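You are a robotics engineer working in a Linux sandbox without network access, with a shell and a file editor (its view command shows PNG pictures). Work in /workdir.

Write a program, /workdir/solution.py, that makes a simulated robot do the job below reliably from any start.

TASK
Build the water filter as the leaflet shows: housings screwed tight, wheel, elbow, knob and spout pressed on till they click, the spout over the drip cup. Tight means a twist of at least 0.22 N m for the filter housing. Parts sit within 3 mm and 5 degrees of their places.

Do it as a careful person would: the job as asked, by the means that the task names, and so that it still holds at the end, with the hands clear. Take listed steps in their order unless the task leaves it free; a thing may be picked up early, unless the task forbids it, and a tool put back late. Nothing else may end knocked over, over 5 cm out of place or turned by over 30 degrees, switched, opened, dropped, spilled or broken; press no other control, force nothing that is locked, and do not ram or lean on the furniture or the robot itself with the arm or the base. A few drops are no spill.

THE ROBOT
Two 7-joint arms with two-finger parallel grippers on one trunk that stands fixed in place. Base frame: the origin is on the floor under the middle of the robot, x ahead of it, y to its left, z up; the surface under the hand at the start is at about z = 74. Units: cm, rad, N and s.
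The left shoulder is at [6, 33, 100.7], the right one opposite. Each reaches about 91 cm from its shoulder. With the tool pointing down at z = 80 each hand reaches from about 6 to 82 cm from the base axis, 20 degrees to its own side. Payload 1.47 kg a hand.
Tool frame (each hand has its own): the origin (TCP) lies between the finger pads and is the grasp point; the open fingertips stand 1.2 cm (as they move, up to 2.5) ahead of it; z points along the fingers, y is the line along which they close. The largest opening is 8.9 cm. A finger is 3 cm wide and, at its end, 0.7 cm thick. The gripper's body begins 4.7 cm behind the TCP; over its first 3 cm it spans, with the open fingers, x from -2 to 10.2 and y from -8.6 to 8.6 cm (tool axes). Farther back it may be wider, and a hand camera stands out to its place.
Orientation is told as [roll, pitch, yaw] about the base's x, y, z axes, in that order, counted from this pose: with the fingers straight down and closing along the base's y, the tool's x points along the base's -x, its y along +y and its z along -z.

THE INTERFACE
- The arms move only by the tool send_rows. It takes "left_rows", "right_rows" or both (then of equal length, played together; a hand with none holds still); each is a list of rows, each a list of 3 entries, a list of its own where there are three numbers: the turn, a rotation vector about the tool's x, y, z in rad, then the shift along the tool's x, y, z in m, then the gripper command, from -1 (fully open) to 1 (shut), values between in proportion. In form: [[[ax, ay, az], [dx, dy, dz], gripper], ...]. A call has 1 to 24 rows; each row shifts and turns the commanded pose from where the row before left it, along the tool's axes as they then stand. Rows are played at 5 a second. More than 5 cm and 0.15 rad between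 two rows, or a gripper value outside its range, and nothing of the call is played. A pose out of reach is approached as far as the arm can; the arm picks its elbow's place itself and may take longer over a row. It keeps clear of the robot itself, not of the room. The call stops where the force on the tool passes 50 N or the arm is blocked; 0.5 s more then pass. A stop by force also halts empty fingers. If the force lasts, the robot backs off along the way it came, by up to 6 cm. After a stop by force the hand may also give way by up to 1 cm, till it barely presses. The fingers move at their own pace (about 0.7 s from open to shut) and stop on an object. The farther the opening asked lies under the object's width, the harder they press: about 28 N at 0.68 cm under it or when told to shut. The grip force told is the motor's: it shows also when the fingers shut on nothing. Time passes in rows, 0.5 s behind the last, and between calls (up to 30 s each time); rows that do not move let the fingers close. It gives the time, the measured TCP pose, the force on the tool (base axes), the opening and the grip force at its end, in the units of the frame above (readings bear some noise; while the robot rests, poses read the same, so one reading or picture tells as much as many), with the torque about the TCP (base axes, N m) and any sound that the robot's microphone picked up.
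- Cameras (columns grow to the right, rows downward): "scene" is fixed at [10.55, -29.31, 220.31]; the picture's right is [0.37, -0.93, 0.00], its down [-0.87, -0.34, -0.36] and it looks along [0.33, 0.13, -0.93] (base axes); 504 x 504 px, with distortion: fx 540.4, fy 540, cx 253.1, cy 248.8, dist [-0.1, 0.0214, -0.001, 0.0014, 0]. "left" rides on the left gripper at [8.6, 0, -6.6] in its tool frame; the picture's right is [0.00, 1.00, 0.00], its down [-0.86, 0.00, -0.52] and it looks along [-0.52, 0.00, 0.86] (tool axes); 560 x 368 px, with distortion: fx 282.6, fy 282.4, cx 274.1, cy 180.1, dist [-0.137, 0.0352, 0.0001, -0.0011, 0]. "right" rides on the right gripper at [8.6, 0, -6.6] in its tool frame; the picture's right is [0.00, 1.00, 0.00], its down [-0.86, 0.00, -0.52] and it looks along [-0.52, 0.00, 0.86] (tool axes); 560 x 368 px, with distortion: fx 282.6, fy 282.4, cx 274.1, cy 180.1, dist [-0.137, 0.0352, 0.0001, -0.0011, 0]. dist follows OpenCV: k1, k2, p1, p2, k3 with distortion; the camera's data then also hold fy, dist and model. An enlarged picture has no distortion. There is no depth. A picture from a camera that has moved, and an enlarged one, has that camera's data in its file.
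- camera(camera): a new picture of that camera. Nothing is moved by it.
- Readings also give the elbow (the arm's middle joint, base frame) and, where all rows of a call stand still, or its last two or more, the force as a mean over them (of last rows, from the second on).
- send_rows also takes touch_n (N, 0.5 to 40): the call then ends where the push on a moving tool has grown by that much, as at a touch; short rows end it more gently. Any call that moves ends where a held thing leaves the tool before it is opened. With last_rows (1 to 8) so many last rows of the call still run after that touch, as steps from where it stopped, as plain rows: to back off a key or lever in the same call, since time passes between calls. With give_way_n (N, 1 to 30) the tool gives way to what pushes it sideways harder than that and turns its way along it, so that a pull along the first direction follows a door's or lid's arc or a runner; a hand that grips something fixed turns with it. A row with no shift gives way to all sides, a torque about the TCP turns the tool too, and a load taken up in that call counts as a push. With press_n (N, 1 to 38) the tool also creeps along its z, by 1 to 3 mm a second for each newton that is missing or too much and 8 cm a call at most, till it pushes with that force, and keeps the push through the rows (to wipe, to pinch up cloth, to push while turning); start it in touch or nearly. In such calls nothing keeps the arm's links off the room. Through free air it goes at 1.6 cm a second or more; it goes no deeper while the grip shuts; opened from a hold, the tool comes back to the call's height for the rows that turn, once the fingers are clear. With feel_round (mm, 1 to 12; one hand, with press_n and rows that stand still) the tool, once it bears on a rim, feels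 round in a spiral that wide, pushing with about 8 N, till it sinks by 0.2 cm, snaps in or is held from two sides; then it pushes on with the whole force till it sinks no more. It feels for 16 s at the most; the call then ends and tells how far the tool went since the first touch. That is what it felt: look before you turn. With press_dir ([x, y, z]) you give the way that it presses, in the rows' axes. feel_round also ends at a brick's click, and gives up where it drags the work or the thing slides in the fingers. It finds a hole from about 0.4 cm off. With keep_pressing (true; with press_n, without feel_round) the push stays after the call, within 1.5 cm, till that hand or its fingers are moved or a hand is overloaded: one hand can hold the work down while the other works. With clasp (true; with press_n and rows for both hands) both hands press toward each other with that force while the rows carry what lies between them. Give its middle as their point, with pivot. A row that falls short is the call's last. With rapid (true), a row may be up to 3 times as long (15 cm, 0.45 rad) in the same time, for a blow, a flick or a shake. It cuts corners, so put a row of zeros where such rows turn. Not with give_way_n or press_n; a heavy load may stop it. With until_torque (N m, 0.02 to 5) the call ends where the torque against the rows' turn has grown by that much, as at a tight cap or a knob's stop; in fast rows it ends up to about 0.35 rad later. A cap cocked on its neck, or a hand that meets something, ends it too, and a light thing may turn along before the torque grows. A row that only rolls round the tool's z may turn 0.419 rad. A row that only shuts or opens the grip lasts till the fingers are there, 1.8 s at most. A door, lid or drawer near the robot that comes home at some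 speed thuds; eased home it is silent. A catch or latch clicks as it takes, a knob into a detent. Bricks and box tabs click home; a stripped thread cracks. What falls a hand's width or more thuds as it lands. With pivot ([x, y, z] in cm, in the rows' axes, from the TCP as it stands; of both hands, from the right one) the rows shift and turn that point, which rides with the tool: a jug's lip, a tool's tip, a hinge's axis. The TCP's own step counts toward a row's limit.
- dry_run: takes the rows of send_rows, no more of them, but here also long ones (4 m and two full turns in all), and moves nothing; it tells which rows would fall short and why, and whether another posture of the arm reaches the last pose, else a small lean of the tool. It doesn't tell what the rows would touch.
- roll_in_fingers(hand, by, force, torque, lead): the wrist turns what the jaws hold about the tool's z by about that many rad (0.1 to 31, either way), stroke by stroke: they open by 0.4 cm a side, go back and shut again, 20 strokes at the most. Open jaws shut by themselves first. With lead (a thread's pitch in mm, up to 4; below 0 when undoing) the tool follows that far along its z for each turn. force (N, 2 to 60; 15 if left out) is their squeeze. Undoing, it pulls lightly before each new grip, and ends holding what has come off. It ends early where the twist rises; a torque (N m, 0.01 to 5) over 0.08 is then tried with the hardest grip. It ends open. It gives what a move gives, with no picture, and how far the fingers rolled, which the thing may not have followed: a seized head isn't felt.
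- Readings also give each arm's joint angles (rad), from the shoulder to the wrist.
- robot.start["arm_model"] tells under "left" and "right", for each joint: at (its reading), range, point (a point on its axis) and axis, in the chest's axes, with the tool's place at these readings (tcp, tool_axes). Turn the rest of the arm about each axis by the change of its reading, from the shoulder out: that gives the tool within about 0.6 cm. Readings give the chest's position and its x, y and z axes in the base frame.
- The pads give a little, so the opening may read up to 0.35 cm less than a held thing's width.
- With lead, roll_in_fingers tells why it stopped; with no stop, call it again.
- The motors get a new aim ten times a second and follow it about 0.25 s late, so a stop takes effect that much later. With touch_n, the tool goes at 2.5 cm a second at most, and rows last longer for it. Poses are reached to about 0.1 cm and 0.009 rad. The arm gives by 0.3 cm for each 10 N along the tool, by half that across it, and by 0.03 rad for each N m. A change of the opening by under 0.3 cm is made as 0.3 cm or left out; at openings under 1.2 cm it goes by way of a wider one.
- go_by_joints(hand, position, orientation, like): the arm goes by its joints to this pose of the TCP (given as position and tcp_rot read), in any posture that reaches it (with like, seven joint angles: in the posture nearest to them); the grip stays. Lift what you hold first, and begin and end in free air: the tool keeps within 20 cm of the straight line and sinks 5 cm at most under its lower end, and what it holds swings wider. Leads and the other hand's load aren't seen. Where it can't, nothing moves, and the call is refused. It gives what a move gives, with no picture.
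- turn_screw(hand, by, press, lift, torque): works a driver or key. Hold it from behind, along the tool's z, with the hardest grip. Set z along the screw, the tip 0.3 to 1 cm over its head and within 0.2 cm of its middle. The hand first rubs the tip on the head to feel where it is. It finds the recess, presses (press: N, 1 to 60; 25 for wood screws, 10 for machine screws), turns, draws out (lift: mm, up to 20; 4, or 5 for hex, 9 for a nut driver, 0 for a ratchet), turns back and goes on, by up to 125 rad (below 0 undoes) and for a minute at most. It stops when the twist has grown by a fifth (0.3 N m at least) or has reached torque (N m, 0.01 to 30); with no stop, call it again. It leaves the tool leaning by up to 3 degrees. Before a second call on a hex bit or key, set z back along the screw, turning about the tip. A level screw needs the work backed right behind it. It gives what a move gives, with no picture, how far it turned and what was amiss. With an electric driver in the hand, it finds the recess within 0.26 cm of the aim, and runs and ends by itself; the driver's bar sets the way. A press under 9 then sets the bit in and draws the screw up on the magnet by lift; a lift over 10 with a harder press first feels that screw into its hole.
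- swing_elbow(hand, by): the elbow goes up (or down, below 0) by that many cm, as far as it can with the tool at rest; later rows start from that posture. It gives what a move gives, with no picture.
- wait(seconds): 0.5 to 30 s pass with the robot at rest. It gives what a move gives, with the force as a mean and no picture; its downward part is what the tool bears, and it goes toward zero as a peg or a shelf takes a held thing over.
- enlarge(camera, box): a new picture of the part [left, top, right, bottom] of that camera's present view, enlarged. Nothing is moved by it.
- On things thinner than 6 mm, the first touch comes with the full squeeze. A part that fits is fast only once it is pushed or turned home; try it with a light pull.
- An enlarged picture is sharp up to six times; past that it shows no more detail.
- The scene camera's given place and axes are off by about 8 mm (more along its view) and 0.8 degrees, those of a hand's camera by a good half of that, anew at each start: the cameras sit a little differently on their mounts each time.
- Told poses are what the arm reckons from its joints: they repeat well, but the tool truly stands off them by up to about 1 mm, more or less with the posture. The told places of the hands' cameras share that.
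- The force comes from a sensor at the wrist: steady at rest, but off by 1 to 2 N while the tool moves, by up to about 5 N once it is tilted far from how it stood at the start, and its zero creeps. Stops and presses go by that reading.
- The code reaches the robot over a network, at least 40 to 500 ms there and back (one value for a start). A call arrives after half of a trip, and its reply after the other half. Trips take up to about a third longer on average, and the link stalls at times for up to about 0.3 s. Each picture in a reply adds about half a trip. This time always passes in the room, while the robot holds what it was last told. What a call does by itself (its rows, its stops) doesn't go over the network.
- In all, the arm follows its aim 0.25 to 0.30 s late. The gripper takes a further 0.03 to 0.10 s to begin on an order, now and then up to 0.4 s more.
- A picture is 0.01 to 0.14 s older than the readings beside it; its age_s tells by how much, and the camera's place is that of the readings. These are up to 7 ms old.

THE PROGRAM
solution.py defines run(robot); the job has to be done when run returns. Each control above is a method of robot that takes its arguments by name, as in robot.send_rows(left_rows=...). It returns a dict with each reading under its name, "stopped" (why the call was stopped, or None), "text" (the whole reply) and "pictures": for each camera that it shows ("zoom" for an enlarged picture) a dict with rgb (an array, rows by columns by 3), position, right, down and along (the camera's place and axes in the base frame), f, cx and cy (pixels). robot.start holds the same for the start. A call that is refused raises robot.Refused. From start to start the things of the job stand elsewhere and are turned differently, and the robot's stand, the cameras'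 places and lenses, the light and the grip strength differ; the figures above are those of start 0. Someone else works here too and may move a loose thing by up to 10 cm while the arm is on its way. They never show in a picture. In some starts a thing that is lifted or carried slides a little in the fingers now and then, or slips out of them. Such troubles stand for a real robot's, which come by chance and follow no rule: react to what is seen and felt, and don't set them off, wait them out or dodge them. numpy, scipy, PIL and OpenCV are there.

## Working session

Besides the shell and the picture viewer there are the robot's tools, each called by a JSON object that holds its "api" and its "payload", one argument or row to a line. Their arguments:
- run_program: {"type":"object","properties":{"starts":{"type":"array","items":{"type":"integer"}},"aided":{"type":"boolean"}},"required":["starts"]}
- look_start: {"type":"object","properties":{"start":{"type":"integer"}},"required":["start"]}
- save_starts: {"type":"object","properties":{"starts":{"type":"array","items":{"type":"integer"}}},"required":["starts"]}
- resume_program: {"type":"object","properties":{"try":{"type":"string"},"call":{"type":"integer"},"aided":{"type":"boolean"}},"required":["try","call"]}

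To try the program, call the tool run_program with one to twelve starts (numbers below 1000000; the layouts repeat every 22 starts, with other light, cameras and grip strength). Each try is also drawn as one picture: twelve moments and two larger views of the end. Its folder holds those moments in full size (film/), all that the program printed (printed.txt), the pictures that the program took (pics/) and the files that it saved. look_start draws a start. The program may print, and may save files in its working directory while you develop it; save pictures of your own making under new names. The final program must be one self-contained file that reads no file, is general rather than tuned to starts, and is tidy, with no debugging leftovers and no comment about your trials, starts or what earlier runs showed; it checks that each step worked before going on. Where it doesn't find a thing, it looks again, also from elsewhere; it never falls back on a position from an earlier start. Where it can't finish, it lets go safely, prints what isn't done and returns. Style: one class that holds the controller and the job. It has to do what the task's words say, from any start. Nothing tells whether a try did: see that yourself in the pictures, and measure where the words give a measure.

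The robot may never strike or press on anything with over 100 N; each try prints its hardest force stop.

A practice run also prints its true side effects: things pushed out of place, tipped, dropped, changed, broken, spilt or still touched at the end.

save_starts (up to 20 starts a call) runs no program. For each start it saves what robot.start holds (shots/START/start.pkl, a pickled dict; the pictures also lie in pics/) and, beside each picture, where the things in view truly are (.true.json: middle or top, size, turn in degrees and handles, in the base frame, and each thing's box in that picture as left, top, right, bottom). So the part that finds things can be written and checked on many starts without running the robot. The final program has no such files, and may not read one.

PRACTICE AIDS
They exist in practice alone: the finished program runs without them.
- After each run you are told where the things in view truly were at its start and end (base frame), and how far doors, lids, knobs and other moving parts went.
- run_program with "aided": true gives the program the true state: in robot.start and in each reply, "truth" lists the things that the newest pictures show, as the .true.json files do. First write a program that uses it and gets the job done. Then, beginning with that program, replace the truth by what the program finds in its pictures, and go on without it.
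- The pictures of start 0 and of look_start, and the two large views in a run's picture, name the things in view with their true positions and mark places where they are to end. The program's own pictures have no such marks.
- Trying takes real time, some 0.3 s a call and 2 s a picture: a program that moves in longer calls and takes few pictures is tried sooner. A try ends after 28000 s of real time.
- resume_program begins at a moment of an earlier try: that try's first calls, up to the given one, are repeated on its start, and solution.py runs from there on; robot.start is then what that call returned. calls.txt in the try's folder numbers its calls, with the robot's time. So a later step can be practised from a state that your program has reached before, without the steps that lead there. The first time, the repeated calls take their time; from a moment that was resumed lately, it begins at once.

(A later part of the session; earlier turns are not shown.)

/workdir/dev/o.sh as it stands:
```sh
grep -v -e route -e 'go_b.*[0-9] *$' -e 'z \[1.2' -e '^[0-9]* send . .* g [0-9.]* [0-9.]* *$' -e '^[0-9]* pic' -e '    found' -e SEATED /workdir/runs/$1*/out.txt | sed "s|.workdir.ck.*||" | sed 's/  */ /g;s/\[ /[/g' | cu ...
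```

```bash
cd /workdir; cat src/e_robot.py; cat dev/dbg.py
```

```text
# ---------------------------------------------------------------- the robot and its job

class Failure(Exception):
    """A step did not work; suspect is a thing that may not be as it was thought to be."""

    def __init__(self, text, suspect=None):
        super().__init__(text)
        self.suspect = suspect


class Refusal(Failure):
    """The robot would not do a call."""


class FilterBuilder:
    def __init__(self, robot):
        self.robot, self.state = robot, robot.start
        self.arms = {hand: arm_of(robot.start, hand) for hand in HANDS}
        self.openings = dict.fromkeys(HANDS, WIDEST)
        self.lenses = {hand: lens_of(robot.start["pictures"][hand], self.tool(hand)) for hand in HANDS}
        self.things, self.filled, self.fast, self.perches = [], [], [], []
        self.base = self.room = self.load = None
        self.hand = HANDS[0]
        self.ground = np.full(FLOOR_SIZE, 200, np.float32)
        (x0, x1), (y0, y1) = cells_of(np.array([[-30, -48], [78, 50]]))
        self.ground[x0:x1, y0:y1] = TABLE + 16

    # ------------------------------------------------------------ moving

    def call(self, control, **arguments):
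        """Uses a control; tells why it stopped, if it did."""
        try:
            self.state = {**self.state, **getattr(self.robot, control)(**arguments)}
        except self.robot.Refused as refusal:
            raise Refusal(f"{control} was refused ({refusal})") from refusal
        if self.heard("pop") and self.load is None and self.fast and self.fast[-1].clicks:
            loosened = self.fast.pop()
            self.set_filled([seat for seat in self.filled if seat is not loosened])
        if self.heard("snap|click") and self.load is not None and self.open_seats()[0].clicks:
            self.fast.append(self.open_seats()[0])
        return self.state["stopped"]

    def heard(self, sound):
        return re.search(rf"heard:.*\b({sound})", self.state["text"]) is not None

    def tool(self, hand):
        axes = Rotation.from_euler("xyz", self.state[f"{hand}_tcp_rot"]).as_matrix() @ FINGERS_DOWN
        return pose(self.state[f"{hand}_position"], axes)

    def joints(self, hand):
        return np.array(self.state[f"{hand}_joint angles"])

    def gap(self, hand):
        return self.state[f"{hand}_finger_gap"]

    def others(self, *left_out):
        return [thing for thing in self.things if not among(thing, left_out)]

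    def relief(self, *left_out):
        return relief_of(self.ground, self.others(self.load, *left_out))

    def send(self, hand, steps, **options):
        """Plays turns and shifts in the tool's axes; tells why they stopped, if they did."""
        grip = float(np.clip(1 - 2 * self.openings[hand] / WIDEST, -1, 1))
        rows = [[[float(a) for a in twist], [float(d) / 100 for d in shift], grip] for twist, shift in steps]
        for first in range(0, len(rows), 24):
            if self.call("send_rows", **{f"{hand}_rows": rows[first:first + 24]}, **options):
                break
        return self.state["stopped"]

    def pass_through(self, hand, tools, **options):
        """Moves the tool through a close row of poses, the first of which it has."""
        steps = [inverse(first) @ second for first, second in zip(tools, tools[1:])]
        return self.send(hand, [(turn_vector(step[:3, :3]), step[:3, 3]) for step in steps], **options)

    def glide(self, hand, goal, step=2.5, **options):
        """Moves the tool on a straight line."""
        tool = self.tool(hand)
        twist, shift = turn_vector(goal[:3, :3] @ tool[:3, :3].T), (goal - tool)[:3, 3]
        shares = np.linspace(0, 1, int(max(np.linalg.norm(shift) / step, np.linalg.norm(twist) / 0.12)) + 2)
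        return self.pass_through(hand, [nudged(tool, share * np.r_[shift, twist], tool[:3, 3]) for share in shares], **options)

    def set_opening(self, hand, opening):
        self.openings[hand] = np.clip(opening, 0, WIDEST)
        self.send(hand, [STILL])

    def travel(self, hand, joints, tool=None):
        """Takes the arm to a posture, clear of all that is known to be in the way."""
        for other in HANDS:
            if other != hand and np.abs(parked(self.joints(other)) - self.joints(other))[:6].max() > 0.1:
                self.follow(other, parked(self.joints(other)), None)
        self.follow(hand, joints, tool)

    def follow(self, hand, goal, tool):
        arm, carried = self.arms[hand], hand_points(self.gap(hand))[::2]
        self.hand = hand
        if self.load is not None and self.load.hand == hand:
            carried = np.vstack([carried, carry(self.load.in_hand, self.load.kind.shape.skin[:300])])
        cost, route = best_route(arm, self.relief(), self.joints(hand), goal, carried)
        self.note("route" if cost < 400 else "ROUTE", hand, round(cost))
        stops = [stop for a, b in zip(route, route[1:]) if effort(a, b) > 0
                 for stop in np.linspace(a, b, int(np.abs(b - a)[:6].max() / 1.3) + 2)[1:]]
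        for stop in stops:
            self.go_to(hand, stop, tool if tool is not None and stop is stops[-1] else tools_at(arm, stop)[0])

    def go_to(self, hand, joints, tool):
        """Takes the arm straight to a posture: by its joints, or by rows where that is refused."""
        angles = Rotation.from_matrix(tool[:3, :3] @ FINGERS_DOWN).as_euler("xyz")
        try:
            self.call("go_by_joints", hand=hand, position=tool[:3, 3].tolist(), orientation=angles.tolist(), like=joints.tolist())
        except Refusal:
            start = self.joints(hand)
            self.note("by rows", start, joints, tool[:3, 3], angles)
            postures = np.linspace(start, joints, int(max(np.abs(joints - start).sum() / 0.12, effort(start, joints) / 1.5)) + 2)
            self.pass_through(hand, [self.tool(hand), *tools_at(self.arms[hand], postures[1:])])
            self.note("by rows", self.joints(hand))
        if self.state["stopped"] or np.linalg.norm((self.tool(hand) - tool)[:3, 3]) > 2:
            raise Failure(f"the {hand} arm was stopped on its way")

    # ------------------------------------------------------------ looking

    def picture(self, hand):
        """A new view from a hand's camera."""
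        self.call("camera", camera=hand)
        if self.load is not None:
            self.load.frame = self.tool(self.load.hand) @ self.load.in_hand
        return view_of(self.state["pictures"][hand], self.lenses[hand], self.tool(hand), self.gap(hand))

    def look_at(self, point, distance, hands=HANDS, earlier=()):
        """A view of the point: from overhead where that can be, and unlike the earlier ones."""
        ways = [Z] + [turn(Z * around) @ turn(Y * lean) @ Z for lean in (0.35, 0.7) for around in EIGHTHS]
        cameras = np.array([pose(point + distance * way, axes_along(-way, turn(Z * roll) @ Y) @ turn(-0.1 * X))
                            for way in ways for roll in EIGHTHS])
        relief, options = self.relief(), []
        sight = point + (cameras[:, None, :3, 3] - point) * np.linspace(0.2, 1, 25)[:, None]
        costs = 4 * (1 + cameras[:, 2, 2]) + crowding(self.relief()[..., :1] * (len(self.things) > 0), sight, [6.0])
        for view in earlier:
            costs += 4 * (1 - np.linalg.norm(cameras[:, :3, 3] - view.told[:3, 3], axis=1) / (0.6 * distance)).clip(0)
            costs += 1.5 * (cameras[:, :3, 0] @ view.told[:3, 0]).clip(0)
        for hand in hands:
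            arm, tools = self.arms[hand], cameras @ inverse(self.lenses[hand].told)
            total = costs + 2 * (1 + tools[:, 2, 2]) + BLOCKED * ((arm.side * tools[:, 1, 3] < -CROSSING) | (tools[:, 0, 3] < 25))
            total += crowding(relief, spread(tools, hand_points(self.gap(hand))[::3]), (0, 0, BLOCKED, 5), 3.0)
            live = np.flatnonzero(total < BLOCKED)
            if len(live):
                joints, strain = postures_for(arm, relief, tools[live])
                total = total[live] + strain + effort(self.joints(hand), joints) / 80
                options.append((total.min(), hand, joints[total.argmin()], tools[live[total.argmin()]]))
        cost, hand, joints, tool = min(options, key=lambda option: option[0], default=(BLOCKED,) * 4)
        if cost >= BLOCKED and distance < 50:
            return self.look_at(point, distance + 6, hands, earlier)
        if cost >= BLOCKED:
            raise Failure(f"no view of {np.round(point[:2])}")
        self.travel(hand, joints, tool)
        return self.picture(hand)


MAXFAIL = 7
_print = print
def print(*a, **k):
    if 'file' in k or not a[0].startswith('Trying'): _print(*a, **k)
import pickle, time, sys, json, traceback
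np.set_printoptions(precision=2, suppress=True, linewidth=200)
class Dbg(FilterBuilder):
    def __init__(s, robot):
        s.out = open('out.txt', 'w', buffering=1); s.pics = []; s.n = 0; s.truth = []; s.t0 = time.time()
        s.resumed = robot.start['t'] > 1
        if s.resumed:
            old = pickle.load(open('/workdir/shots/0/start.pkl', 'rb'))
            class R:
                start = old
            super().__init__(R); s.robot, s.state = robot, robot.start
        else: super().__init__(robot)
        if s.resumed: s.restore()
        s.keep(robot.start)
    def checkpoint(s, tag):
        import os, copy
        os.makedirs('/workdir/ck', exist_ok=True)
        d = {k: v for k, v in vars(s).items() if k not in ('robot', 'state', 'out', 'pics', 't0', 'resumed', 'fails')}
        class P(pickle.Pickler):
            def persistent_id(p, o):
                for k, v in globals().items():
                    if k.isupper() and v is o and isinstance(o, SimpleNamespace): return k
                if o is s.base.kind: return 'None'
                for i, v in enumerate(SEATS):
                    if v is o: return 'SEATS[%d]' % i
        import gzip
        with gzip.open('/workdir/ck/%s.gz' % s.key(), 'wb', 1) as f: P(f).dump(d)
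        s.note('CHECKPOINT', tag, 'call', s.n, 't', s.state['t'], '/workdir/ck/%s.gz' % s.key())
    def key(s): return '_'.join('%.0f' % v for v in (*s.state['left_position'], *s.state['right_position'])) + '_%.0f' % s.state['t']
    def restore(s):
        import gzip, glob
        class U(pickle.Unpickler):
            def persistent_load(p, k): return eval(k)
        here = np.array(s.key().split('_'), float)
        f = min(glob.glob('/workdir/ck/*.gz'), key=lambda f: np.abs(np.array(f[12:-3].split('_'), float) - here).sum())
        vars(s).update(U(gzip.open(f)).load()); s.base.kind = built(s.filled); s.note('restored', f, s.key())
    def true_local(s, name, near):
        if not s.truth: return
        b = [t for t in s.truth if 'filter base' in t['name']][-1]
        B = yawed((*b['centre'][:2], TABLE), np.radians(b['yaw'])) @ pose((0, 3.55, 0))
        for t in s.last_truth:
            if t['name'].endswith(name) and np.linalg.norm((carry(inverse(B), t['centre']) - near)[:2]) < 6: s.note('TRUE', carry(inverse(B), t['centre']), 'z', np.array(t['foot_top_z']) - 74, 'tilt', t['tilt'], 'yaw', (t['yaw'] - b['yaw']) % 360)
    def keep(s, r):
        if r.get('truth'): s.last_truth = r['truth']
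        for t in r.get('truth') or []:
            s.truth = [o for o in s.truth if not (o['name'] == t['name'] and np.linalg.norm(np.subtract(o['centre'], t['centre'])) < 1)] + [t]
    def note(s, *w):
        if w[0] == 'SEATS' and (w[2] is None or w[2] > .4): return
        print('   ', *w, file=s.out)
        if w[0] == 'FALLEN': s.note('TRUE', *[(t['centre'], t['tilt']) for t in s.truth if w[1] in t['name']][-3:])
        if w[0] == 'PLACED': s.true_local(w[1], w[2])
        if w[0] in ('SEATED', 'SURVEYED'): s.send('right', [STILL]); s.checkpoint(w[-1])
        if w[0] == 'FAILURE':
            s.fails = getattr(s, 'fails', 0) + 1
            if s.fails > MAXFAIL: raise SystemError('enough')
    def call(s, control, **k):
        s.state.pop('truth', None)
        try: super().call(control, **k); r = s.state
        except Refusal as e:
            print('REFUSED', control, e, file=s.out); raise
        s.n += 1; s.keep(r)
        h = k.get('hand') or k.get('camera') or ('left' if 'left_rows' in k else 'right')
        if control in ('camera', 'enlarge'):
            p = r['pictures'][h if control == 'camera' else 'zoom']
            q = dict(p); q['rgb'] = cv2.imencode('.png', p['rgb'])[1]
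            s.pics.append(dict(n=s.n, cam=h, pic=q, tool=s.tool(h) if h != 'scene' else None, gap=s.gap(h) if h != 'scene' else None, truth=r.get('truth'),
                               lens=dict(vars(s.lenses[h])) if h != 'scene' else None, things=[(t.kind.name, t.frame.copy()) for t in s.things] + [(q.kind.name, s.base.frame @ q.frame) for q in s.filled]))
            print(s.n, 'pic', len(s.pics) - 1, h, file=s.out)
        else:
            o = {a: b for a, b in k.items() if not a.endswith('rows') and a not in ('hand', 'position', 'orientation', 'like', 'press_dir')}
            extra = [l for l in r['text'].split('\n') if l and not l.startswith(('t:', 'left_', 'right_', 'chest', 'truth', 'stops so far')) and 'joints allow' not in l]
            print(s.n, control[:4], h[0], o or '', 'p', np.array(r[h + '_position']), 'F', np.array(r[h + '_wrist_force']).round(1), 'M', np.array(r[h + '_moment']), 'g', r[h + '_finger_gap'], r[h + '_grip_force'], ' '.join(extra).replace('the force on the tool changed by as much as was asked','TOUCH').split('; the commanded pose')[0][:500], *[l for l in extra if l.startswith('heard')], file=s.out)
        return r['stopped']
    def build(s):
        if not s.resumed: return super().build()
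        if not s.filled: s.persist(s.fetch_early)
        s.fill_seats()
    def look_again(s, point, suspect):
        super().look_again(point, suspect)
        for seat in SEATS:
            if s.lacking(seat.kind) and seat is last_seat(seat.kind): s.note('LACKING', seat.kind.name, [(t['centre'], t['tilt']) for t in s.truth if seat.kind.name in t['name']][-2:])
    def save(s):
        s.note('real %.0f s, cpu %.0f s, sim %.0f s' % (time.time() - s.t0, time.process_time(), s.state['t']))
        pickle.dump(dict(pics=s.pics, truth=s.truth), open('log.pkl', 'wb'))
def run(robot):
    s = Dbg(robot)
    try: main(s)
    except SystemError: s.note('ENOUGH')
    except Exception: traceback.print_exc(file=s.out); _print(traceback.format_exc()[-300:])
    finally: s.save()
def main(s): s.work()
```

```bash
cd /workdir; for f in runs/03[1-4]_start*/out.txt; do grep -A1 "PLACED sealing" $f | grep -v '^--' | paste - - | sed 's/  */ /g;s/\[ /[/g' | awk '{z=$6; gsub(/\]/,"",z); if (z>2.92 && z<3.5) print}' | cut -c1-170; done; sed -n 1,60p src/a_geometry.py | head -5; grep -n "def best_fit" -A22 src/c_vision.py
```

```text
 PLACED sealing ring [-2.57 0.68 3. ] tilt 14.9 yaw 61.1 0.66	 TRUE [-2.5 0.55 3. ] z [2.8 3.3] tilt 0 yaw 61.0
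 PLACED sealing ring [-2.51 0.64 3.42] tilt 9.1 yaw 15.1 0.84	 TRUE [-2.6 0.55 3.7 ] z [2.8 4.5] tilt 10 yaw 37.0
 PLACED sealing ring [5.8 0.61 3.44] tilt 11.5 yaw -58.1 0.95	 TRUE [5.82 0.67 3.7 ] z [2.9 4.6] tilt 10 yaw 77.0
 PLACED sealing ring [-10.85 0.54 3.12] tilt 11.8 yaw 60.5 0.52	 TRUE [-10.84 0.37 3. ] z [2.8 3.3] tilt 0 yaw 44.0
 PLACED sealing ring [5.79 0.55 3.35] tilt 8.5 yaw 135.2 0.68	 TRUE [5.72 0.66 3.7 ] z [2.7 4.6] tilt 10 yaw 191.0
 PLACED sealing ring [-10.74 0.6 3.12] tilt 13.6 yaw 60.3 0.61	 TRUE [-10.8 0.55 3. ] z [2.8 3.3] tilt 0 yaw 58.0
 PLACED sealing ring [5.84 0.63 3.35] tilt 10.7 yaw -1.1 0.84	 TRUE [5.8 0.55 3.6 ] z [2.8 4.5] tilt 10 yaw 57.0
 PLACED sealing ring [-2.49 0.58 3.46] tilt 12.6 yaw -162.8 0.92	 TRUE [-2.6 0.55 3.7 ] z [2.7 4.7] tilt 12 yaw 39.0
 PLACED sealing ring [5.66 0.76 3.21] tilt 8.2 yaw -59.9 0.62	 TRUE [5.7 0.65 3. ] z [2.8 3.3] tilt 0 yaw 112.0
 PLACED sealing ring [5.75 0.45 2.93] tilt 6.4 yaw 135.3 0.61	 TRUE [5.7 0.45 3. ] z [2.8 3.3] tilt 0 yaw 178.0
"""Builds the water filter kit as its leaflet shows, with two arms and their hand cameras.

Lengths are in cm, angles in rad, forces in N. A pose is a 4 x 4 matrix. A part's own frame has
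its origin under the part and z along its axis.
"""
520:def best_fit(views, kind, frames):
521-    """The pose that the views bear out best, fitted freely from each of these; and how well."""
522-    def merit(frame):
523-        return agreement(views, kind, frame) + 0.05 * (laid_flat(kind, frame, 0.4) is not None) - is_sunk(kind, frame, views[0].blockers)
524-
525-    freedoms = freedoms_of(0.3 * np.eye(3), 0.1 * np.eye(3))
526-    twins = max((fit_edges(views, kind.shape, frame, freedoms, 0.3, 0.15)[0] for frame in frames), key=merit) @ kind.twins
527-    frame = twins[twins[:, 2, 2].round(3).argmax()]
528-    return frame, agreement(views, kind, frame)
529-
530-
531-def fallen_poses(kind, heights, point, reach, leaning, random):
532-    """Random poses round a point in which a thing would rest on these heights, lying flat or leaning."""
533-    count, rests = 100000, np.array(kind.rests + kind.tumbles + [np.eye(4)] * 2 * leaning)
534-    frames = turns_of(72)[random.integers(72, size=count)] @ rests[random.integers(len(rests), size=count)]
535-    frames = jostled(frames, kind.middle, 0, leaning * random.choice([0.15, 0.35, 0.7], (count, 1)), random)
536-    away = unit(random.normal(size=(count, 3)) * (1, 1, 0)) * reach * random.random((count, 1)) ** 0.7
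537-    frames[:, :3, 3] = point + away - frames[:, :3, :3] @ kind.middle
538-    points = spread(frames, kind.shape.skin[:50])
539-    frames[:, 2, 3] += np.sort(heights[cells_of(points)] - points[..., 2], 1)[np.arange(count), -random.choice([1, 1, 3, 6], count)]
540-    return frames
541-
542-
```

```bash
cd /workdir; cat dev/t24.py; cat dev/off.py; grep -n "^def " src/a_geometry.py src/c_vision.py src/d_planning.py
```

```text
from off import *
import re
def case(run):
    d=glob.glob('/workdir/runs/'+run)[-1];ls=open(d+'/out.txt').read().split('\n')
    k=max(i for i,l in enumerate(ls) if 'TAKE spout right' in l or 'TAKE spout left' in l);ls=ls[k:]
    pics=[int(l.split()[2]) for l in ls if re.match(r'\d+ pic',l)]
    close=[l for l in ls if re.match(r'\d+ send .  p',l) and float(l.split(' g ')[1].split()[0])<1.5][0]
    p=np.array(close.split('p [')[1].split(']')[0].split(),float)
    L=loadrun(run)['pics'];f=[f for n,f in L[pics[1]]['things'] if n=='spout'][0]
    tool=pose(p,L[pics[0]]['tool'][:3,:3])
    return L,pics,tool,f
if __name__=='__main__':
  ims=[]
  for run in ('034_start27','034_start41','034_start24','034_start28'):
    L,pics,tool,f=case(run)
    f0=[f for n,f in L[pics[0]]['things'] if n=='spout'][0];v=getview(L[pics[0]]);v.blockers=[]
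    f1=fit_edges([v],SPOUT.shape,f0,freedoms_of([.4*X,.4*Y],[Z*.4/3.85/3]),.4,.2)[0]
    ih=inverse(tool)@f1
    for i,g in ((pics[0],f1),(pics[1],None)):
        v=getview(L[i]);v.blockers=[]
        if g is None:g=v.tool@ih
        im=draw(v,[(SPOUT.shape,g)],.25,6);c=(pixels_of(v,carry(g,Z*2.3))+.5)*6
        ims.append(cv2.getRectSubPix(im,(400,400),tuple(map(float,c))))
  mont(ims[::2]+ims[1::2],4,'/workdir/v/a.png')
import sys,os,glob,gzip,pickle
sys.path.insert(0,'/workdir/dev')
from lib import *
for f in ('e_robot','f_finding','g_handling','h_job'): pass
exec(compile(''.join(open(f).read() for f in sorted(glob.glob('/workdir/src/[e-h]_*.py'))),'cls','exec'))
def restore(run,tag=-1):
    d=glob.glob('/workdir/runs/'+run+'*')[-1];ls=[l for l in open(d+'/out.txt') if 'CHECKPOINT' in l]
    l=ls[tag] if isinstance(tag,int) else [l for l in ls if tag in l][-1]
    t=float(l.split(' t ')[1].split()[0]);fs=[f for f in glob.glob('/workdir/ck/*.gz') if abs(float(f[:-3].split('_')[-1])-t)<.51]
    f=l.split()[-1] if l.split()[-1].endswith('.gz') else max(fs,key=os.path.getmtime)
    class U(pickle.Unpickler):
        def persistent_load(p,k): return eval(k)
    class R: start=pickle.load(open('/workdir/shots/0/start.pkl','rb'))
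    s=FilterBuilder(R);vars(s).update(U(gzip.open(f)).load());s.base.kind=built(s.filled);s.note=print
    return s
def show(s,out='/workdir/v/a.png'):
    r=s.relief()[200:540,100:640,0][::-1,::-1]-74
    cv2.imwrite(out,cv2.resize(cv2.applyColorMap(np.uint8(np.sqrt(r.clip(0,25))*51),cv2.COLORMAP_TURBO),None,fx=1.6,fy=1.6,interpolation=0))
src/a_geometry.py:29:def unit(v):
src/a_geometry.py:33:def turn(vector):
src/a_geometry.py:37:def turn_vector(matrix):
src/a_geometry.py:41:def pose(place=(0, 0, 0), axes=np.eye(3)):
src/a_geometry.py:47:def yawed(place, yaw):
src/a_geometry.py:51:def turns_of(count):
src/a_geometry.py:56:def is_upright(frame):
src/a_geometry.py:60:def twisted(twist):
src/a_geometry.py:64:def inverse(frame):
src/a_geometry.py:68:def carry(frame, points):
src/a_geometry.py:72:def shifted(frame, shift):
src/a_geometry.py:76:def axes_along(z, y_hint=Y):
src/a_geometry.py:84:def heading(vector):
src/a_geometry.py:88:def angle_between(a, b):
src/a_geometry.py:97:def tube(low, high, radius, bore=0.0, at=(0, 0, 0), along=Z, has_rims=True):
src/a_geometry.py:103:def hollow(mouth, end, radius, bore, depth):
src/a_geometry.py:111:def box(low, high, frame=np.eye(4), has_rims=True):
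src/a_geometry.py:116:def shape_of(solids):
src/a_geometry.py:122:def creases(shape, spacing):
src/a_geometry.py:143:def limbs(shape, eye, spacing):
src/a_geometry.py:158:def hidden(shape, points, eye, grow=-0.03):
src/a_geometry.py:183:def distance_to(shape, points):
src/a_geometry.py:194:def skin(shape, spacing):
src/a_geometry.py:211:def fingertip(gap):
src/a_geometry.py:216:def fingers(gap):
src/a_geometry.py:238:def hand_shape(gap):
src/a_geometry.py:243:def hand_points(gap):
src/c_vision.py:5:def camera_of(picture):
src/c_vision.py:10:def tones_of(rgb):
src/c_vision.py:14:def lens_of(picture, tool):
src/c_vision.py:24:def view_of(picture, lens, tool, gap):
src/c_vision.py:38:def clear_of(view, placed):
src/c_vision.py:50:def colours_at(view, pixels):
src/c_vision.py:56:def camera_in(view):
src/c_vision.py:61:def pixels_of(view, points, camera=None):
src/c_vision.py:73:def sample(image, pixels):
src/c_vision.py:78:def unblocked(view, points):
src/c_vision.py:92:def visible_edges(view, shape, frame, spacing):
src/c_vision.py:106:def finger_edges(view):
src/c_vision.py:114:def edge_strength(view, pixels, normals):
src/c_vision.py:121:def edge_agreement(view, pixels, normals):
src/c_vision.py:126:def edge_match(view, pixels, normals):
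src/c_vision.py:131:def nudged(frame, twist, pivot):
src/c_vision.py:136:def fit_edges(views, shape, frame, freedoms, reach, spacing=0.25, lenses=()):
src/c_vision.py:185:def freedoms_of(shifts=(), turns=()):
src/c_vision.py:197:def cells_of(points):
src/c_vision.py:202:def from_above(view, height):
src/c_vision.py:210:def map_cells(points):
src/c_vision.py:215:def unexplained(view, things, room):
src/c_vision.py:227:def colour_maps(views, things, room):
src/c_vision.py:242:def template_of(kind, rest):
src/c_vision.py:258:def is_round(kind, frame):
src/c_vision.py:262:def proposals(maps_at, kind, rests, allowed):
src/c_vision.py:290:def faces_shown(view, kind, frame):
src/c_vision.py:296:def agreement(views, kind, frame):
src/c_vision.py:311:def best_views(views, frame, kind, count=3):
src/c_vision.py:323:def square(size):
src/c_vision.py:327:def bare_table(views, things=()):
src/c_vision.py:339:def room_of(wood):
src/c_vision.py:351:def searched(views, kind, frame, shifts, turns):
src/c_vision.py:367:def grid_of(reach, step, first=X, second=Y):
src/c_vision.py:372:def settled(views, kind, frames, reach):
src/c_vision.py:386:def footprints(things, margin):
src/c_vision.py:397:def find(views, maps_at, kind, count, allowed, tumbled=False):
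src/c_vision.py:411:def overlaps(thing, things):
src/c_vision.py:417:def middle_of(thing):
src/c_vision.py:421:def spread(frames, points):
src/c_vision.py:427:def outlines_of(kind, random):
src/c_vision.py:440:def novelty_of(view):
src/c_vision.py:456:def evidence(view, field, outlines, frames):
src/c_vision.py:473:def jostled(frames, middle, shift, angle, random):
src/c_vision.py:481:def is_sunk(kind, frame, blockers):
src/c_vision.py:488:def dots_on(view, grid):
src/c_vision.py:495:def lead_of(views, kind, first, second):
src/c_vision.py:510:def laid_flat(kind, frame, leeway):
src/c_vision.py:520:def best_fit(views, kind, frames):
src/c_vision.py:531:def fallen_poses(kind, heights, point, reach, leaning, random):
src/c_vision.py:543:def best_coloured(views, kind, frames, random):
src/c_vision.py:555:def find_fallen(views, kind, heights, point, reach, hints=()):
src/d_planning.py:9:def arm_of(start, hand):
src/d_planning.py:31:def link_motions(arm, joints):
src/d_planning.py:40:def tools_at(arm, joints):
src/d_planning.py:44:def arm_points(arm, joints):
src/d_planning.py:50:def solve_joints(arm, tools, joints, swivel=None, rounds=12):
src/d_planning.py:77:def first_guess(arm, tools):
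src/d_planning.py:96:def relief_of(ground, things):
src/d_planning.py:106:def crowding(relief, points, costs=(BLOCKED, 3.0, 1.0, 0.3), above=0.05):
src/d_planning.py:111:def postures_for(arm, relief, tools, nearby=()):
src/d_planning.py:135:def reach_along(arm, relief, joints, tools, gap):
src/d_planning.py:145:def parked(joints):
src/d_planning.py:150:def ways_out(arm, joints):
src/d_planning.py:160:def effort(first, second):
src/d_planning.py:164:def best_route(arm, relief, start, goal, carried):
src/d_planning.py:192:def way_up(tools):
src/d_planning.py:197:def raised(tools, rise):
src/d_planning.py:203:def lifts_off(thing, tool, gap):
src/d_planning.py:209:def within_reach(arm, tools):
src/d_planning.py:216:def reach_for(arm, relief, frames, grasps, plays, rise):
src/d_planning.py:239:def cheapest(moves):
src/d_planning.py:243:def best_move(arms, thing, here, goals=None, there=None, rise=HOVER, choice=None):
src/d_planning.py:268:def next_kit(views, room):
src/d_planning.py:278:def far_corner(kits):
src/d_planning.py:284:def ground_of(views, things, room):
src/d_planning.py:299:def on_floor(heights):
src/d_planning.py:304:def free_places(relief, kind, rest, count):
src/d_planning.py:324:def goals_at(base, seat):
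```

```bash
cd /workdir; sed -n 92,210p src/a_geometry.py; sed -n 76,192p src/c_vision.py; sed -n 288,312p src/c_vision.py
```

```text
# ---------------------------------------------------------------- shapes

Solid = namedtuple("Solid", "frame half bore is_round has_rims")


def tube(low, high, radius, bore=0.0, at=(0, 0, 0), along=Z, has_rims=True):
    axes = axes_along(along)
    return Solid(pose(np.array(at) + axes[:, 2] * (low + high) / 2, axes),
                 np.array([radius, radius, (high - low) / 2]), bore, True, has_rims)


def hollow(mouth, end, radius, bore, depth):
    """The solids of a tube that is open at its mouth and shut at its other end."""
    way = np.sign(end - mouth)
    floor = mouth + way * depth
    return [tube(*sorted((mouth, end)), radius, bore), tube(*sorted((floor, floor + way * 0.1)), bore),
            tube(*sorted((floor + way * 0.02, end + way * 0.05)), bore + 0.08, has_rims=False)]


def box(low, high, frame=np.eye(4), has_rims=True):
    low, high = np.array(low, float), np.array(high, float)
    return Solid(frame @ pose((low + high) / 2), (high - low) / 2, 0.0, False, has_rims)


def shape_of(solids):
    """Packs solids into arrays."""
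    frames, half, bore, is_round, _ = (np.array(column) for column in zip(*solids))
    return SimpleNamespace(solids=solids, frames=frames, half=half, bore=bore, is_round=is_round, creases={})


def creases(shape, spacing):
    """Points and tangents along a shape's rims and corners."""
    points, tangents = [], []
    for frame, half, bore, is_round, _ in (solid for solid in shape.solids if solid.has_rims):
        if is_round:
            for radius in filter(None, (half[0], bore)):
                a = np.linspace(0, 2 * np.pi, max(12, int(2 * np.pi * radius / spacing)), False)
                for z in (-half[2], half[2]):
                    points.append(carry(frame, np.c_[radius * np.cos(a), radius * np.sin(a), z + 0 * a]))
                    tangents.append(np.c_[-np.sin(a), np.cos(a), 0 * a] @ frame[:3, :3].T)
            continue
        for axis in range(3):
            steps = np.arange(0.3 - half[axis], half[axis] - 0.2, spacing * 2)
            for signs in ((1, 1), (1, -1), (-1, 1), (-1, -1)):
                line = np.tile(np.insert(signs, axis, 0) * half, (len(steps), 1))
                line[:, axis] = steps
                points.append(carry(frame, line))
                tangents.append(np.tile(frame[:3, axis], (len(steps), 1)))
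    return np.vstack(points), np.vstack(tangents)


def limbs(shape, eye, spacing):
    """Points and tangents along the lines where round solids turn away from the eye."""
    points, tangents = [np.empty((0, 3))], [np.empty((0, 3))]
    for frame, half, _, is_round, _ in shape.solids:
        local = (eye - frame[:3, 3]) @ frame[:3, :3]
        distance = np.hypot(local[0], local[1])
        z = np.arange(0.12 - half[2], half[2] - 0.1, spacing)
        if is_round and distance > 1.2 * half[0]:
            for side in (-1, 1):
                a = heading(local) + side * np.arccos(half[0] / distance)
                points.append(carry(frame, np.c_[half[0] * np.cos(a) + 0 * z, half[0] * np.sin(a) + 0 * z, z]))
                tangents.append(np.tile(frame[:3, 2], (len(z), 1)))
    return np.vstack(points), np.vstack(tangents)


def hidden(shape, points, eye, grow=-0.03):
    """Which points the shape hides from the eye; all in the shape's frame."""
    axes, middles = shape.frames[:, :3, :3], shape.frames[:, None, :3, 3]
    start = (points - middles) @ axes
    way = (eye - points) @ axes + 1e-12
    half = shape.half[:, None] + grow
    first, second = (-half - start) / way, (half - start) / way
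    near = np.minimum(first, second).max(-1).clip(0)
    far = np.maximum(first, second).min(-1).clip(None, 1)
    a = (way[..., :2] ** 2).sum(-1)
    b = (way * start)[..., :2].sum(-1)
    c = (start[..., :2] ** 2).sum(-1)

    def within(radius):
        root = np.sqrt((b * b - a * (c - radius ** 2)).clip(0))
        return (-b - root) / a, (root - b) / a

    enter, leave = within(half[..., 0])
    is_round = shape.is_round[:, None]
    near, far = np.where(is_round, np.maximum(near, enter), near), np.where(is_round, np.minimum(far, leave), far)
    enter, leave = within(shape.bore[:, None] - grow)
    through_bore = (shape.bore[:, None] > 0) & (enter <= near) & (far <= leave)
    return ((near < far) & ~through_bore).any(0)


def distance_to(shape, points):
    """Signed distance from each point to the shape."""
    local = np.abs((points - shape.frames[:, None, :3, 3]) @ shape.frames[:, :3, :3])
    beyond = local - shape.half[:, None]
    radial = np.hypot(local[..., 0], local[..., 1])
    radial = np.maximum(radial - shape.half[:, None, 0], np.where(shape.bore > 0, shape.bore, -1e3)[:, None] - radial)
    beyond[shape.is_round, :, 0] = radial[shape.is_round]
    beyond[shape.is_round, :, 1] = -1e3
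    return (np.linalg.norm(beyond.clip(0), axis=-1) + beyond.max(-1).clip(None, 0)).min(0)


def skin(shape, spacing):
    """Points spread over a shape's outside."""
    points = []
    for frame, half, bore, is_round, _ in shape.solids:
        x, y, z = (np.linspace(-h, h, int(2 * h / spacing) + 2) for h in half)
        if is_round:
            radii = np.linspace(half[0], bore, int((half[0] - bore) / spacing) + 2)
            rings = [(half[0], level) for level in z] + [(r, level) for r in radii[1:] for level in z[[0, -1]]]
            for radius, level in rings:
                a = np.linspace(0, 2 * np.pi, int(2 * np.pi * radius / spacing) + 1, False)
                points.append(carry(frame, np.c_[radius * np.cos(a), radius * np.sin(a), level + 0 * a]))
        else:
            grid = np.stack(np.meshgrid(x, y, z), -1).reshape(-1, 3)
            points.append(carry(frame, grid[(np.abs(grid) > np.array(half) - 1e-6).any(1)]))
    return np.vstack(points)




def unblocked(view, points):
    """Which points lie in the picture, with neither the fingers nor a known thing before them."""
    if not len(points):
        return np.zeros(0, bool)
    free = sample(view.clear, pixels_of(view, points))[0] > 0
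    eye, middle = camera_in(view)[:3, 3], points.mean(0)
    sight = eye + np.linspace(0, 1, 30)[:, None] * (middle - eye)
    for shape, frame in view.blockers:
        back = inverse(frame)
        if distance_to(shape, carry(back, sight)).min() < np.linalg.norm(points - middle, axis=1).max() + 1:
            free &= ~hidden(shape, carry(back, points), carry(back, eye), -0.08)
    return free


def visible_edges(view, shape, frame, spacing):
    """The shape's edges that this view should show: points, pixels and picture normals."""
    eye = carry(inverse(frame), camera_in(view)[:3, 3])
    if spacing not in shape.creases:
        shape.creases[spacing] = creases(shape, spacing)
    points, tangents = (np.vstack(pair) for pair in zip(shape.creases[spacing], limbs(shape, eye, spacing)))
    shown = ~hidden(shape, points, eye)
    points, tangents = carry(frame, points[shown]), tangents[shown] @ frame[:3, :3].T
    pixels = pixels_of(view, points)
    ahead = pixels_of(view, points + 0.01 * tangents) - pixels
    shown = unblocked(view, points)
    return points[shown], pixels[shown], unit(ahead[shown])[:, ::-1] * [1, -1]


def finger_edges(view):
    """The outlines of both fingertips in a view: points, pixels and picture normals."""
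    points = FINGER_OUTLINE + (0, view.gap / 2, fingertip(view.gap))
    points = carry(view.tool, np.vstack([points, points * (1, -1, 1)]))
    pixels = pixels_of(view, points)
    return points, pixels, unit(np.gradient(pixels.reshape(8, -1, 2), axis=1)).reshape(-1, 2)[:, ::-1] * [1, -1]


def edge_strength(view, pixels, normals):
    """Contrast across the normals, and all contrast, in units of the picture's grain."""
    field = sample(view.edges, pixels)
    nx, ny = normals[:, :1], normals[:, 1:]
    return field[..., 0] * (nx * nx - ny * ny) + field[..., 1] * 2 * nx * ny, field[..., 2]


def edge_agreement(view, pixels, normals):
    across, total = edge_strength(view, pixels, normals)
    return across / (total + 3)


def edge_match(view, pixels, normals):
    """How plainly an edge shows at or next to each pixel, from 0 to 1."""
    return edge_agreement(view, pixels[:, None] + np.array([-1, 0, 1])[:, None] * normals[:, None], normals).max(1)


def nudged(frame, twist, pivot):
    """The frame after a shift twist[:3] and a turn twist[3:] about the pivot."""
    return pose(pivot + twist[:3], turn(twist[3:])) @ pose(-pivot) @ frame


def fit_edges(views, shape, frame, freedoms, reach, spacing=0.25, lenses=()):
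    """Moves a pose till the shape's edges lie on those in the views.

    freedoms are twists about the shape's middle, each as long as the pose may be off that way;
    reach is how far edges are sought. The places of the given lenses on their hands are fitted too,
    and once they are near, to the fingers as well.
    Returns the pose and the share of edge points that found an edge.
    """
    freedoms = np.reshape(freedoms, (-1, 6))
    start, pivot = frame, carry(frame, shape.frames[:, :3, 3].mean(0))
    own, play = len(freedoms), np.array([0.45] * 3 + [0.007] * 3)
    values = np.concatenate([np.zeros(own), *(lens.error / play for lens in lenses)])
    for width in reach * np.array([1, 0.5, 0.25, 0.12]):
        rows, offsets, strengths, scales = [], [], [], []
        for view, on_fingers in product(views, (False, True) if lenses and reach < 0.5 else [False]):
            points, pixels, normals = finger_edges(view) if on_fingers else visible_edges(view, shape, frame, spacing)
            if len(points) < 5:
                continue
            scale = view.focal[0] / np.linalg.norm(points - camera_in(view)[:3, 3], axis=1).mean()
            moved = [pixels if on_fingers else pixels_of(view, carry(nudged(np.eye(4), 1e-3 * twist, pivot), points))
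                     for twist in freedoms]
            moved += [pixels_of(view, points, camera_in(view) @ twisted(1e-3 * twist)) if lens is view.lens else pixels
                      for lens in lenses for twist in np.diag(play)]
            rows.append(np.stack([((m - pixels) * normals).sum(1) for m in moved], 1) * 1e3 / scale)
            steps = np.linspace(-1, 1, 41) * max(2.5 * width * scale, 4)
            across = edge_strength(view, pixels[:, None] + steps[:, None] * normals[:, None], normals)[0]
            before, peak, after = across[:, :-2], across[:, 1:-1], across[:, 2:]
            fine = 0.5 * (before - after) / np.minimum(before - 2 * peak + after, -1e-6)
            offsets.append((steps[1:-1] + fine.clip(-1, 1) * (steps[1] - steps[0])) / scale)
            strengths.append(np.where((peak > before) & (peak >= after), peak.clip(0) / (peak.clip(0) + 8), 0))
            scales.append(np.full((len(points), 1), max(width, 0.7 / scale, 0.03)))
        if not rows:
            return start, 0.0
        rows, offsets, strengths, scales = (np.vstack(v) for v in (rows, offsets, strengths, scales))
        change = np.zeros_like(values)
        for _ in range(6):
            weights = strengths * np.exp(-0.5 * ((offsets - (rows @ change)[:, None]) / scales) ** 2)
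            found = weights.max(1)
            goal = (weights ** 2 * offsets).sum(1) / ((weights ** 2).sum(1) + 1e-9)
            trust = found / (found + 0.25) / scales[:, 0] ** 2 * spacing / 2
            change = np.linalg.solve(rows.T @ (rows * trust[:, None]) + np.eye(len(values)),
                                     rows.T @ (goal * trust) - values)
        values += change
        frame = nudged(start, values[:own] @ freedoms, pivot)
        for lens, error in zip(lenses, values[own:].reshape(-1, 6)):
            lens.error = error * play
    return frame, found.mean()


def freedoms_of(shifts=(), turns=()):
    return [np.r_[s, 0, 0, 0] for s in shifts] + [np.r_[0, 0, 0, t] for t in turns]


# ---------------------------------------------------------------- finding things

MAP_LOW, MAP_CELL, MAP_SIZE = np.array([22.0, -72.0]), 0.4, (211, 341)
MAP_INDICES = np.moveaxis(np.indices(MAP_SIZE), 0, -1)


def faces_shown(view, kind, frame):
    """The indices of some of the points on a thing's skin that the view should show."""
    eye, points = carry(inverse(frame), camera_in(view)[:3, 3]), kind.shape.skin[:200 + len(kind.shape.skin) // 50]
    return np.flatnonzero(~hidden(kind.shape, points, eye) & unblocked(view, carry(frame, points)))


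def agreement(views, kind, frame):
    """How well the views bear out a thing at this pose, by its colours and its edges, from 0 to 1."""
    scores, weights = [], []
    for view in views:
        _, pixels, normals = visible_edges(view, kind.shape, frame, 0.3)
        shown = faces_shown(view, kind, frame)
        if len(pixels) > 8 and len(shown) > 5:
            likeness = colours_at(view, pixels_of(view, carry(frame, kind.shape.skin[shown])))[0]
            likeness = likeness[np.arange(len(shown)), kind.shape.tints[shown]]
            scores.append([likeness.mean() / 255, edge_match(view, pixels, normals).mean()])
            weights.append(len(pixels) / np.linalg.norm((view.told - frame)[:3, 3]))
    colour, edges = np.average(scores, 0, weights) if scores else (0, 0)
    return min(colour / 0.35, 1) * edges


def best_views(views, frame, kind, count=3):
    """The views that show most of a thing, from nearest and from unlike sides."""
```

```bash
cd /workdir/dev; python t24.py; cd ..; sh dev/o.sh 034_start27 200 | awk '/TAKE spout/{f=1} f' | head -70
```

```text
 TAKE spout collar right cost 2.9 lean 15 w 3.54 [35.17 -34.81 74. ]
 refit spout collar [0.24 0.03 0. ] 0.86
 refit base [-0.03 -0.06 0. ] 0.78
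 load [-0.02 -0.01 -0.03] [-0. -0.01 0. ] 0.57
 load [0.04 0.01 -0.19] [-0.01 -0.03 -0. ] 0.54
 load [-0.27 0.01 0.29] [-0.01 -0.01 -0. ] 0.46
 off [-0.03 0.01 -4.73]
 refit base [0.03 0.01 0. ] 0.78
 load [0.09 -0. -0.04] [0. -0. 0.] 0.62
 load [0.14 -0.01 -0.12] [0.01 -0.01 0. ] 0.59
 load [-0.18 0.01 0.36] [0. 0. -0.] 0.49
 off [0.01 -0.07 -2.47]
503 send r {'touch_n': 5} p [33.71 -3.64 79.84] F [-0.3 0.7 0.1] M [-0.1 -0.07 -0.03] g 3.57 22.5 stopped in row 14 (right hand): TOUCH
 height [0.08 0. 0.11]
 refit base [-0.03 -0. 0. ] 0.78
 refit spout collar [0.03 -0.01 0.21] 0.73
 PLACED spout collar [13.56 2.01 3.01] tilt 1.0 yaw -30.0 0.73
 TRUE [13.55 2.01 3.8 ] z [2.8 4.7] tilt 0 yaw 352.0
 CHECKPOINT spout collar call 507 t 1287.3 
 TAKE drip cup right cost 2.9 lean 15 w 5.82 [85.21 -33.34 74. ]
 refit drip cup [-0.1 -0.02 0. ] 0.87
 refit base [-0.01 0.05 0. ] 0.8
 load [-0.02 0.01 -0.05] [-0. -0.01 -0. ] 0.75
 load [-0.02 0. 0.11] [0.01 0.02 0. ] 0.72
 load [-0.17 -0. 0.37] [0.01 0.01 0. ] 0.65
 off [-0.09 0.02 -3.45]
 refit base [0.03 0.01 0. ] 0.84
 load [0.01 -0. -0.03] [0. -0. 0.] 0.77
 load [-0.02 0.01 0.06] [-0.02 -0.08 -0.01] 0.7
 load [-0.13 -0. 0.39] [0.01 0.03 0. ] 0.68
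 off [0.06 0.01 -1.18]
524 send r {'touch_n': 5} p [34.59 7.67 78.16] F [-0.4 0.3 0.4] M [-0.08 -0.02 -0.01] g 5.81 23.0 stopped in row 8 (right hand): TOUCH
 height [0.07 0.01 0.11]
 refit base [0.01 -0.01 0. ] 0.81
 refit drip cup [0.03 0.05 0.01] 0.88
 PLACED drip cup [13.56 -8.45 0.78] tilt 0.4 yaw -75.0 0.88
 TRUE [13.57 -8.32 1.9 ] z [0.8 3. ] tilt 0 yaw 272.0
 CHECKPOINT drip cup call 528 t 1330.2 
 TAKE drip grid right cost 0.5 lean 0 w 5.1 [62.85 -37.07 74. ]
 refit drip grid [0.07 -0.05 0. ] 0.87
 refit base [0.06 -0.03 0. ] 0.76
 load [-0.02 0.01 0.01] [-0. -0.01 -0. ] 0.79
 load [-0.1 -0. 0.07] [-0. -0.02 -0. ] 0.77
 load [-0.23 -0. 0.21] [0. -0.03 0. ] 0.75
 off [0.14 0.05 -4.54]
 refit base [-0.02 0. 0. ] 0.78
 load [-0.02 -0.03 -0.01] [0. -0. 0.] 0.88
 load [-0.02 -0.02 -0.01] [0.01 -0. -0. ] 0.83
 load [-0.14 -0.02 0.12] [0. -0.01 0. ] 0.81
 off [-0.08 0.01 -2.16]
543 send r {'touch_n': 5} p [34.83 6.56 79.42] F [0. 0.5 0.3] M [-0.04 -0.05 -0.01] g 5.03 22.7 stopped in row 15 (right hand): TOUCH
 height [0.03 0.06 0.06]
 refit base [-0.02 -0.03 0. ] 0.79
 refit drip grid [0.02 -0.01 -0.03] 0.93
 PLACED drip grid [13.57 -8.4 1.12] tilt 1.4 yaw 75.0 0.93
 CHECKPOINT drip grid call 547 t 1371.0 
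 TAKE spout right cost 1.2 lean 15 w 1.2 [72.06 -39.43 74.6 ]
 refit spout [-0. -0.18 0. ] 0.69
 refit base [-0.08 0.02 0. ] 0.75
 load [0.02 -0.01 -0. ] [0. -0. 0.] 0.71
 load [-0.5 -0.05 0.15] [0.01 -0.04 0.01] 0.75
 load [-0.33 -0.03 0.55] [0. -0.01 0.01] 0.67
 off [-0.19 -0.42 -4.39]
 refit base [-0.01 -0.01 0. ] 0.76
 load [-0.04 0.12 0. ] [-0.01 -0. 0. ] 0.75
 load [-0.08 0.14 0.09] [-0.01 -0.01 -0. ] 0.71
 load [-0.4 0.16 0.6 ] [-0.02 -0.02 -0. ] 0.7
 off [0.12 -0.17 -2.31]
562 send r {'touch_n': 5} p [34.22 -2.84 89. ] F [-0.5 0.3 0.5] M [-0.04 -0.02 -0.01] g 1.19 22.7 stopped in row 7 (right hand): TOUCH
 height [0.03 -0.08 1.56]
```

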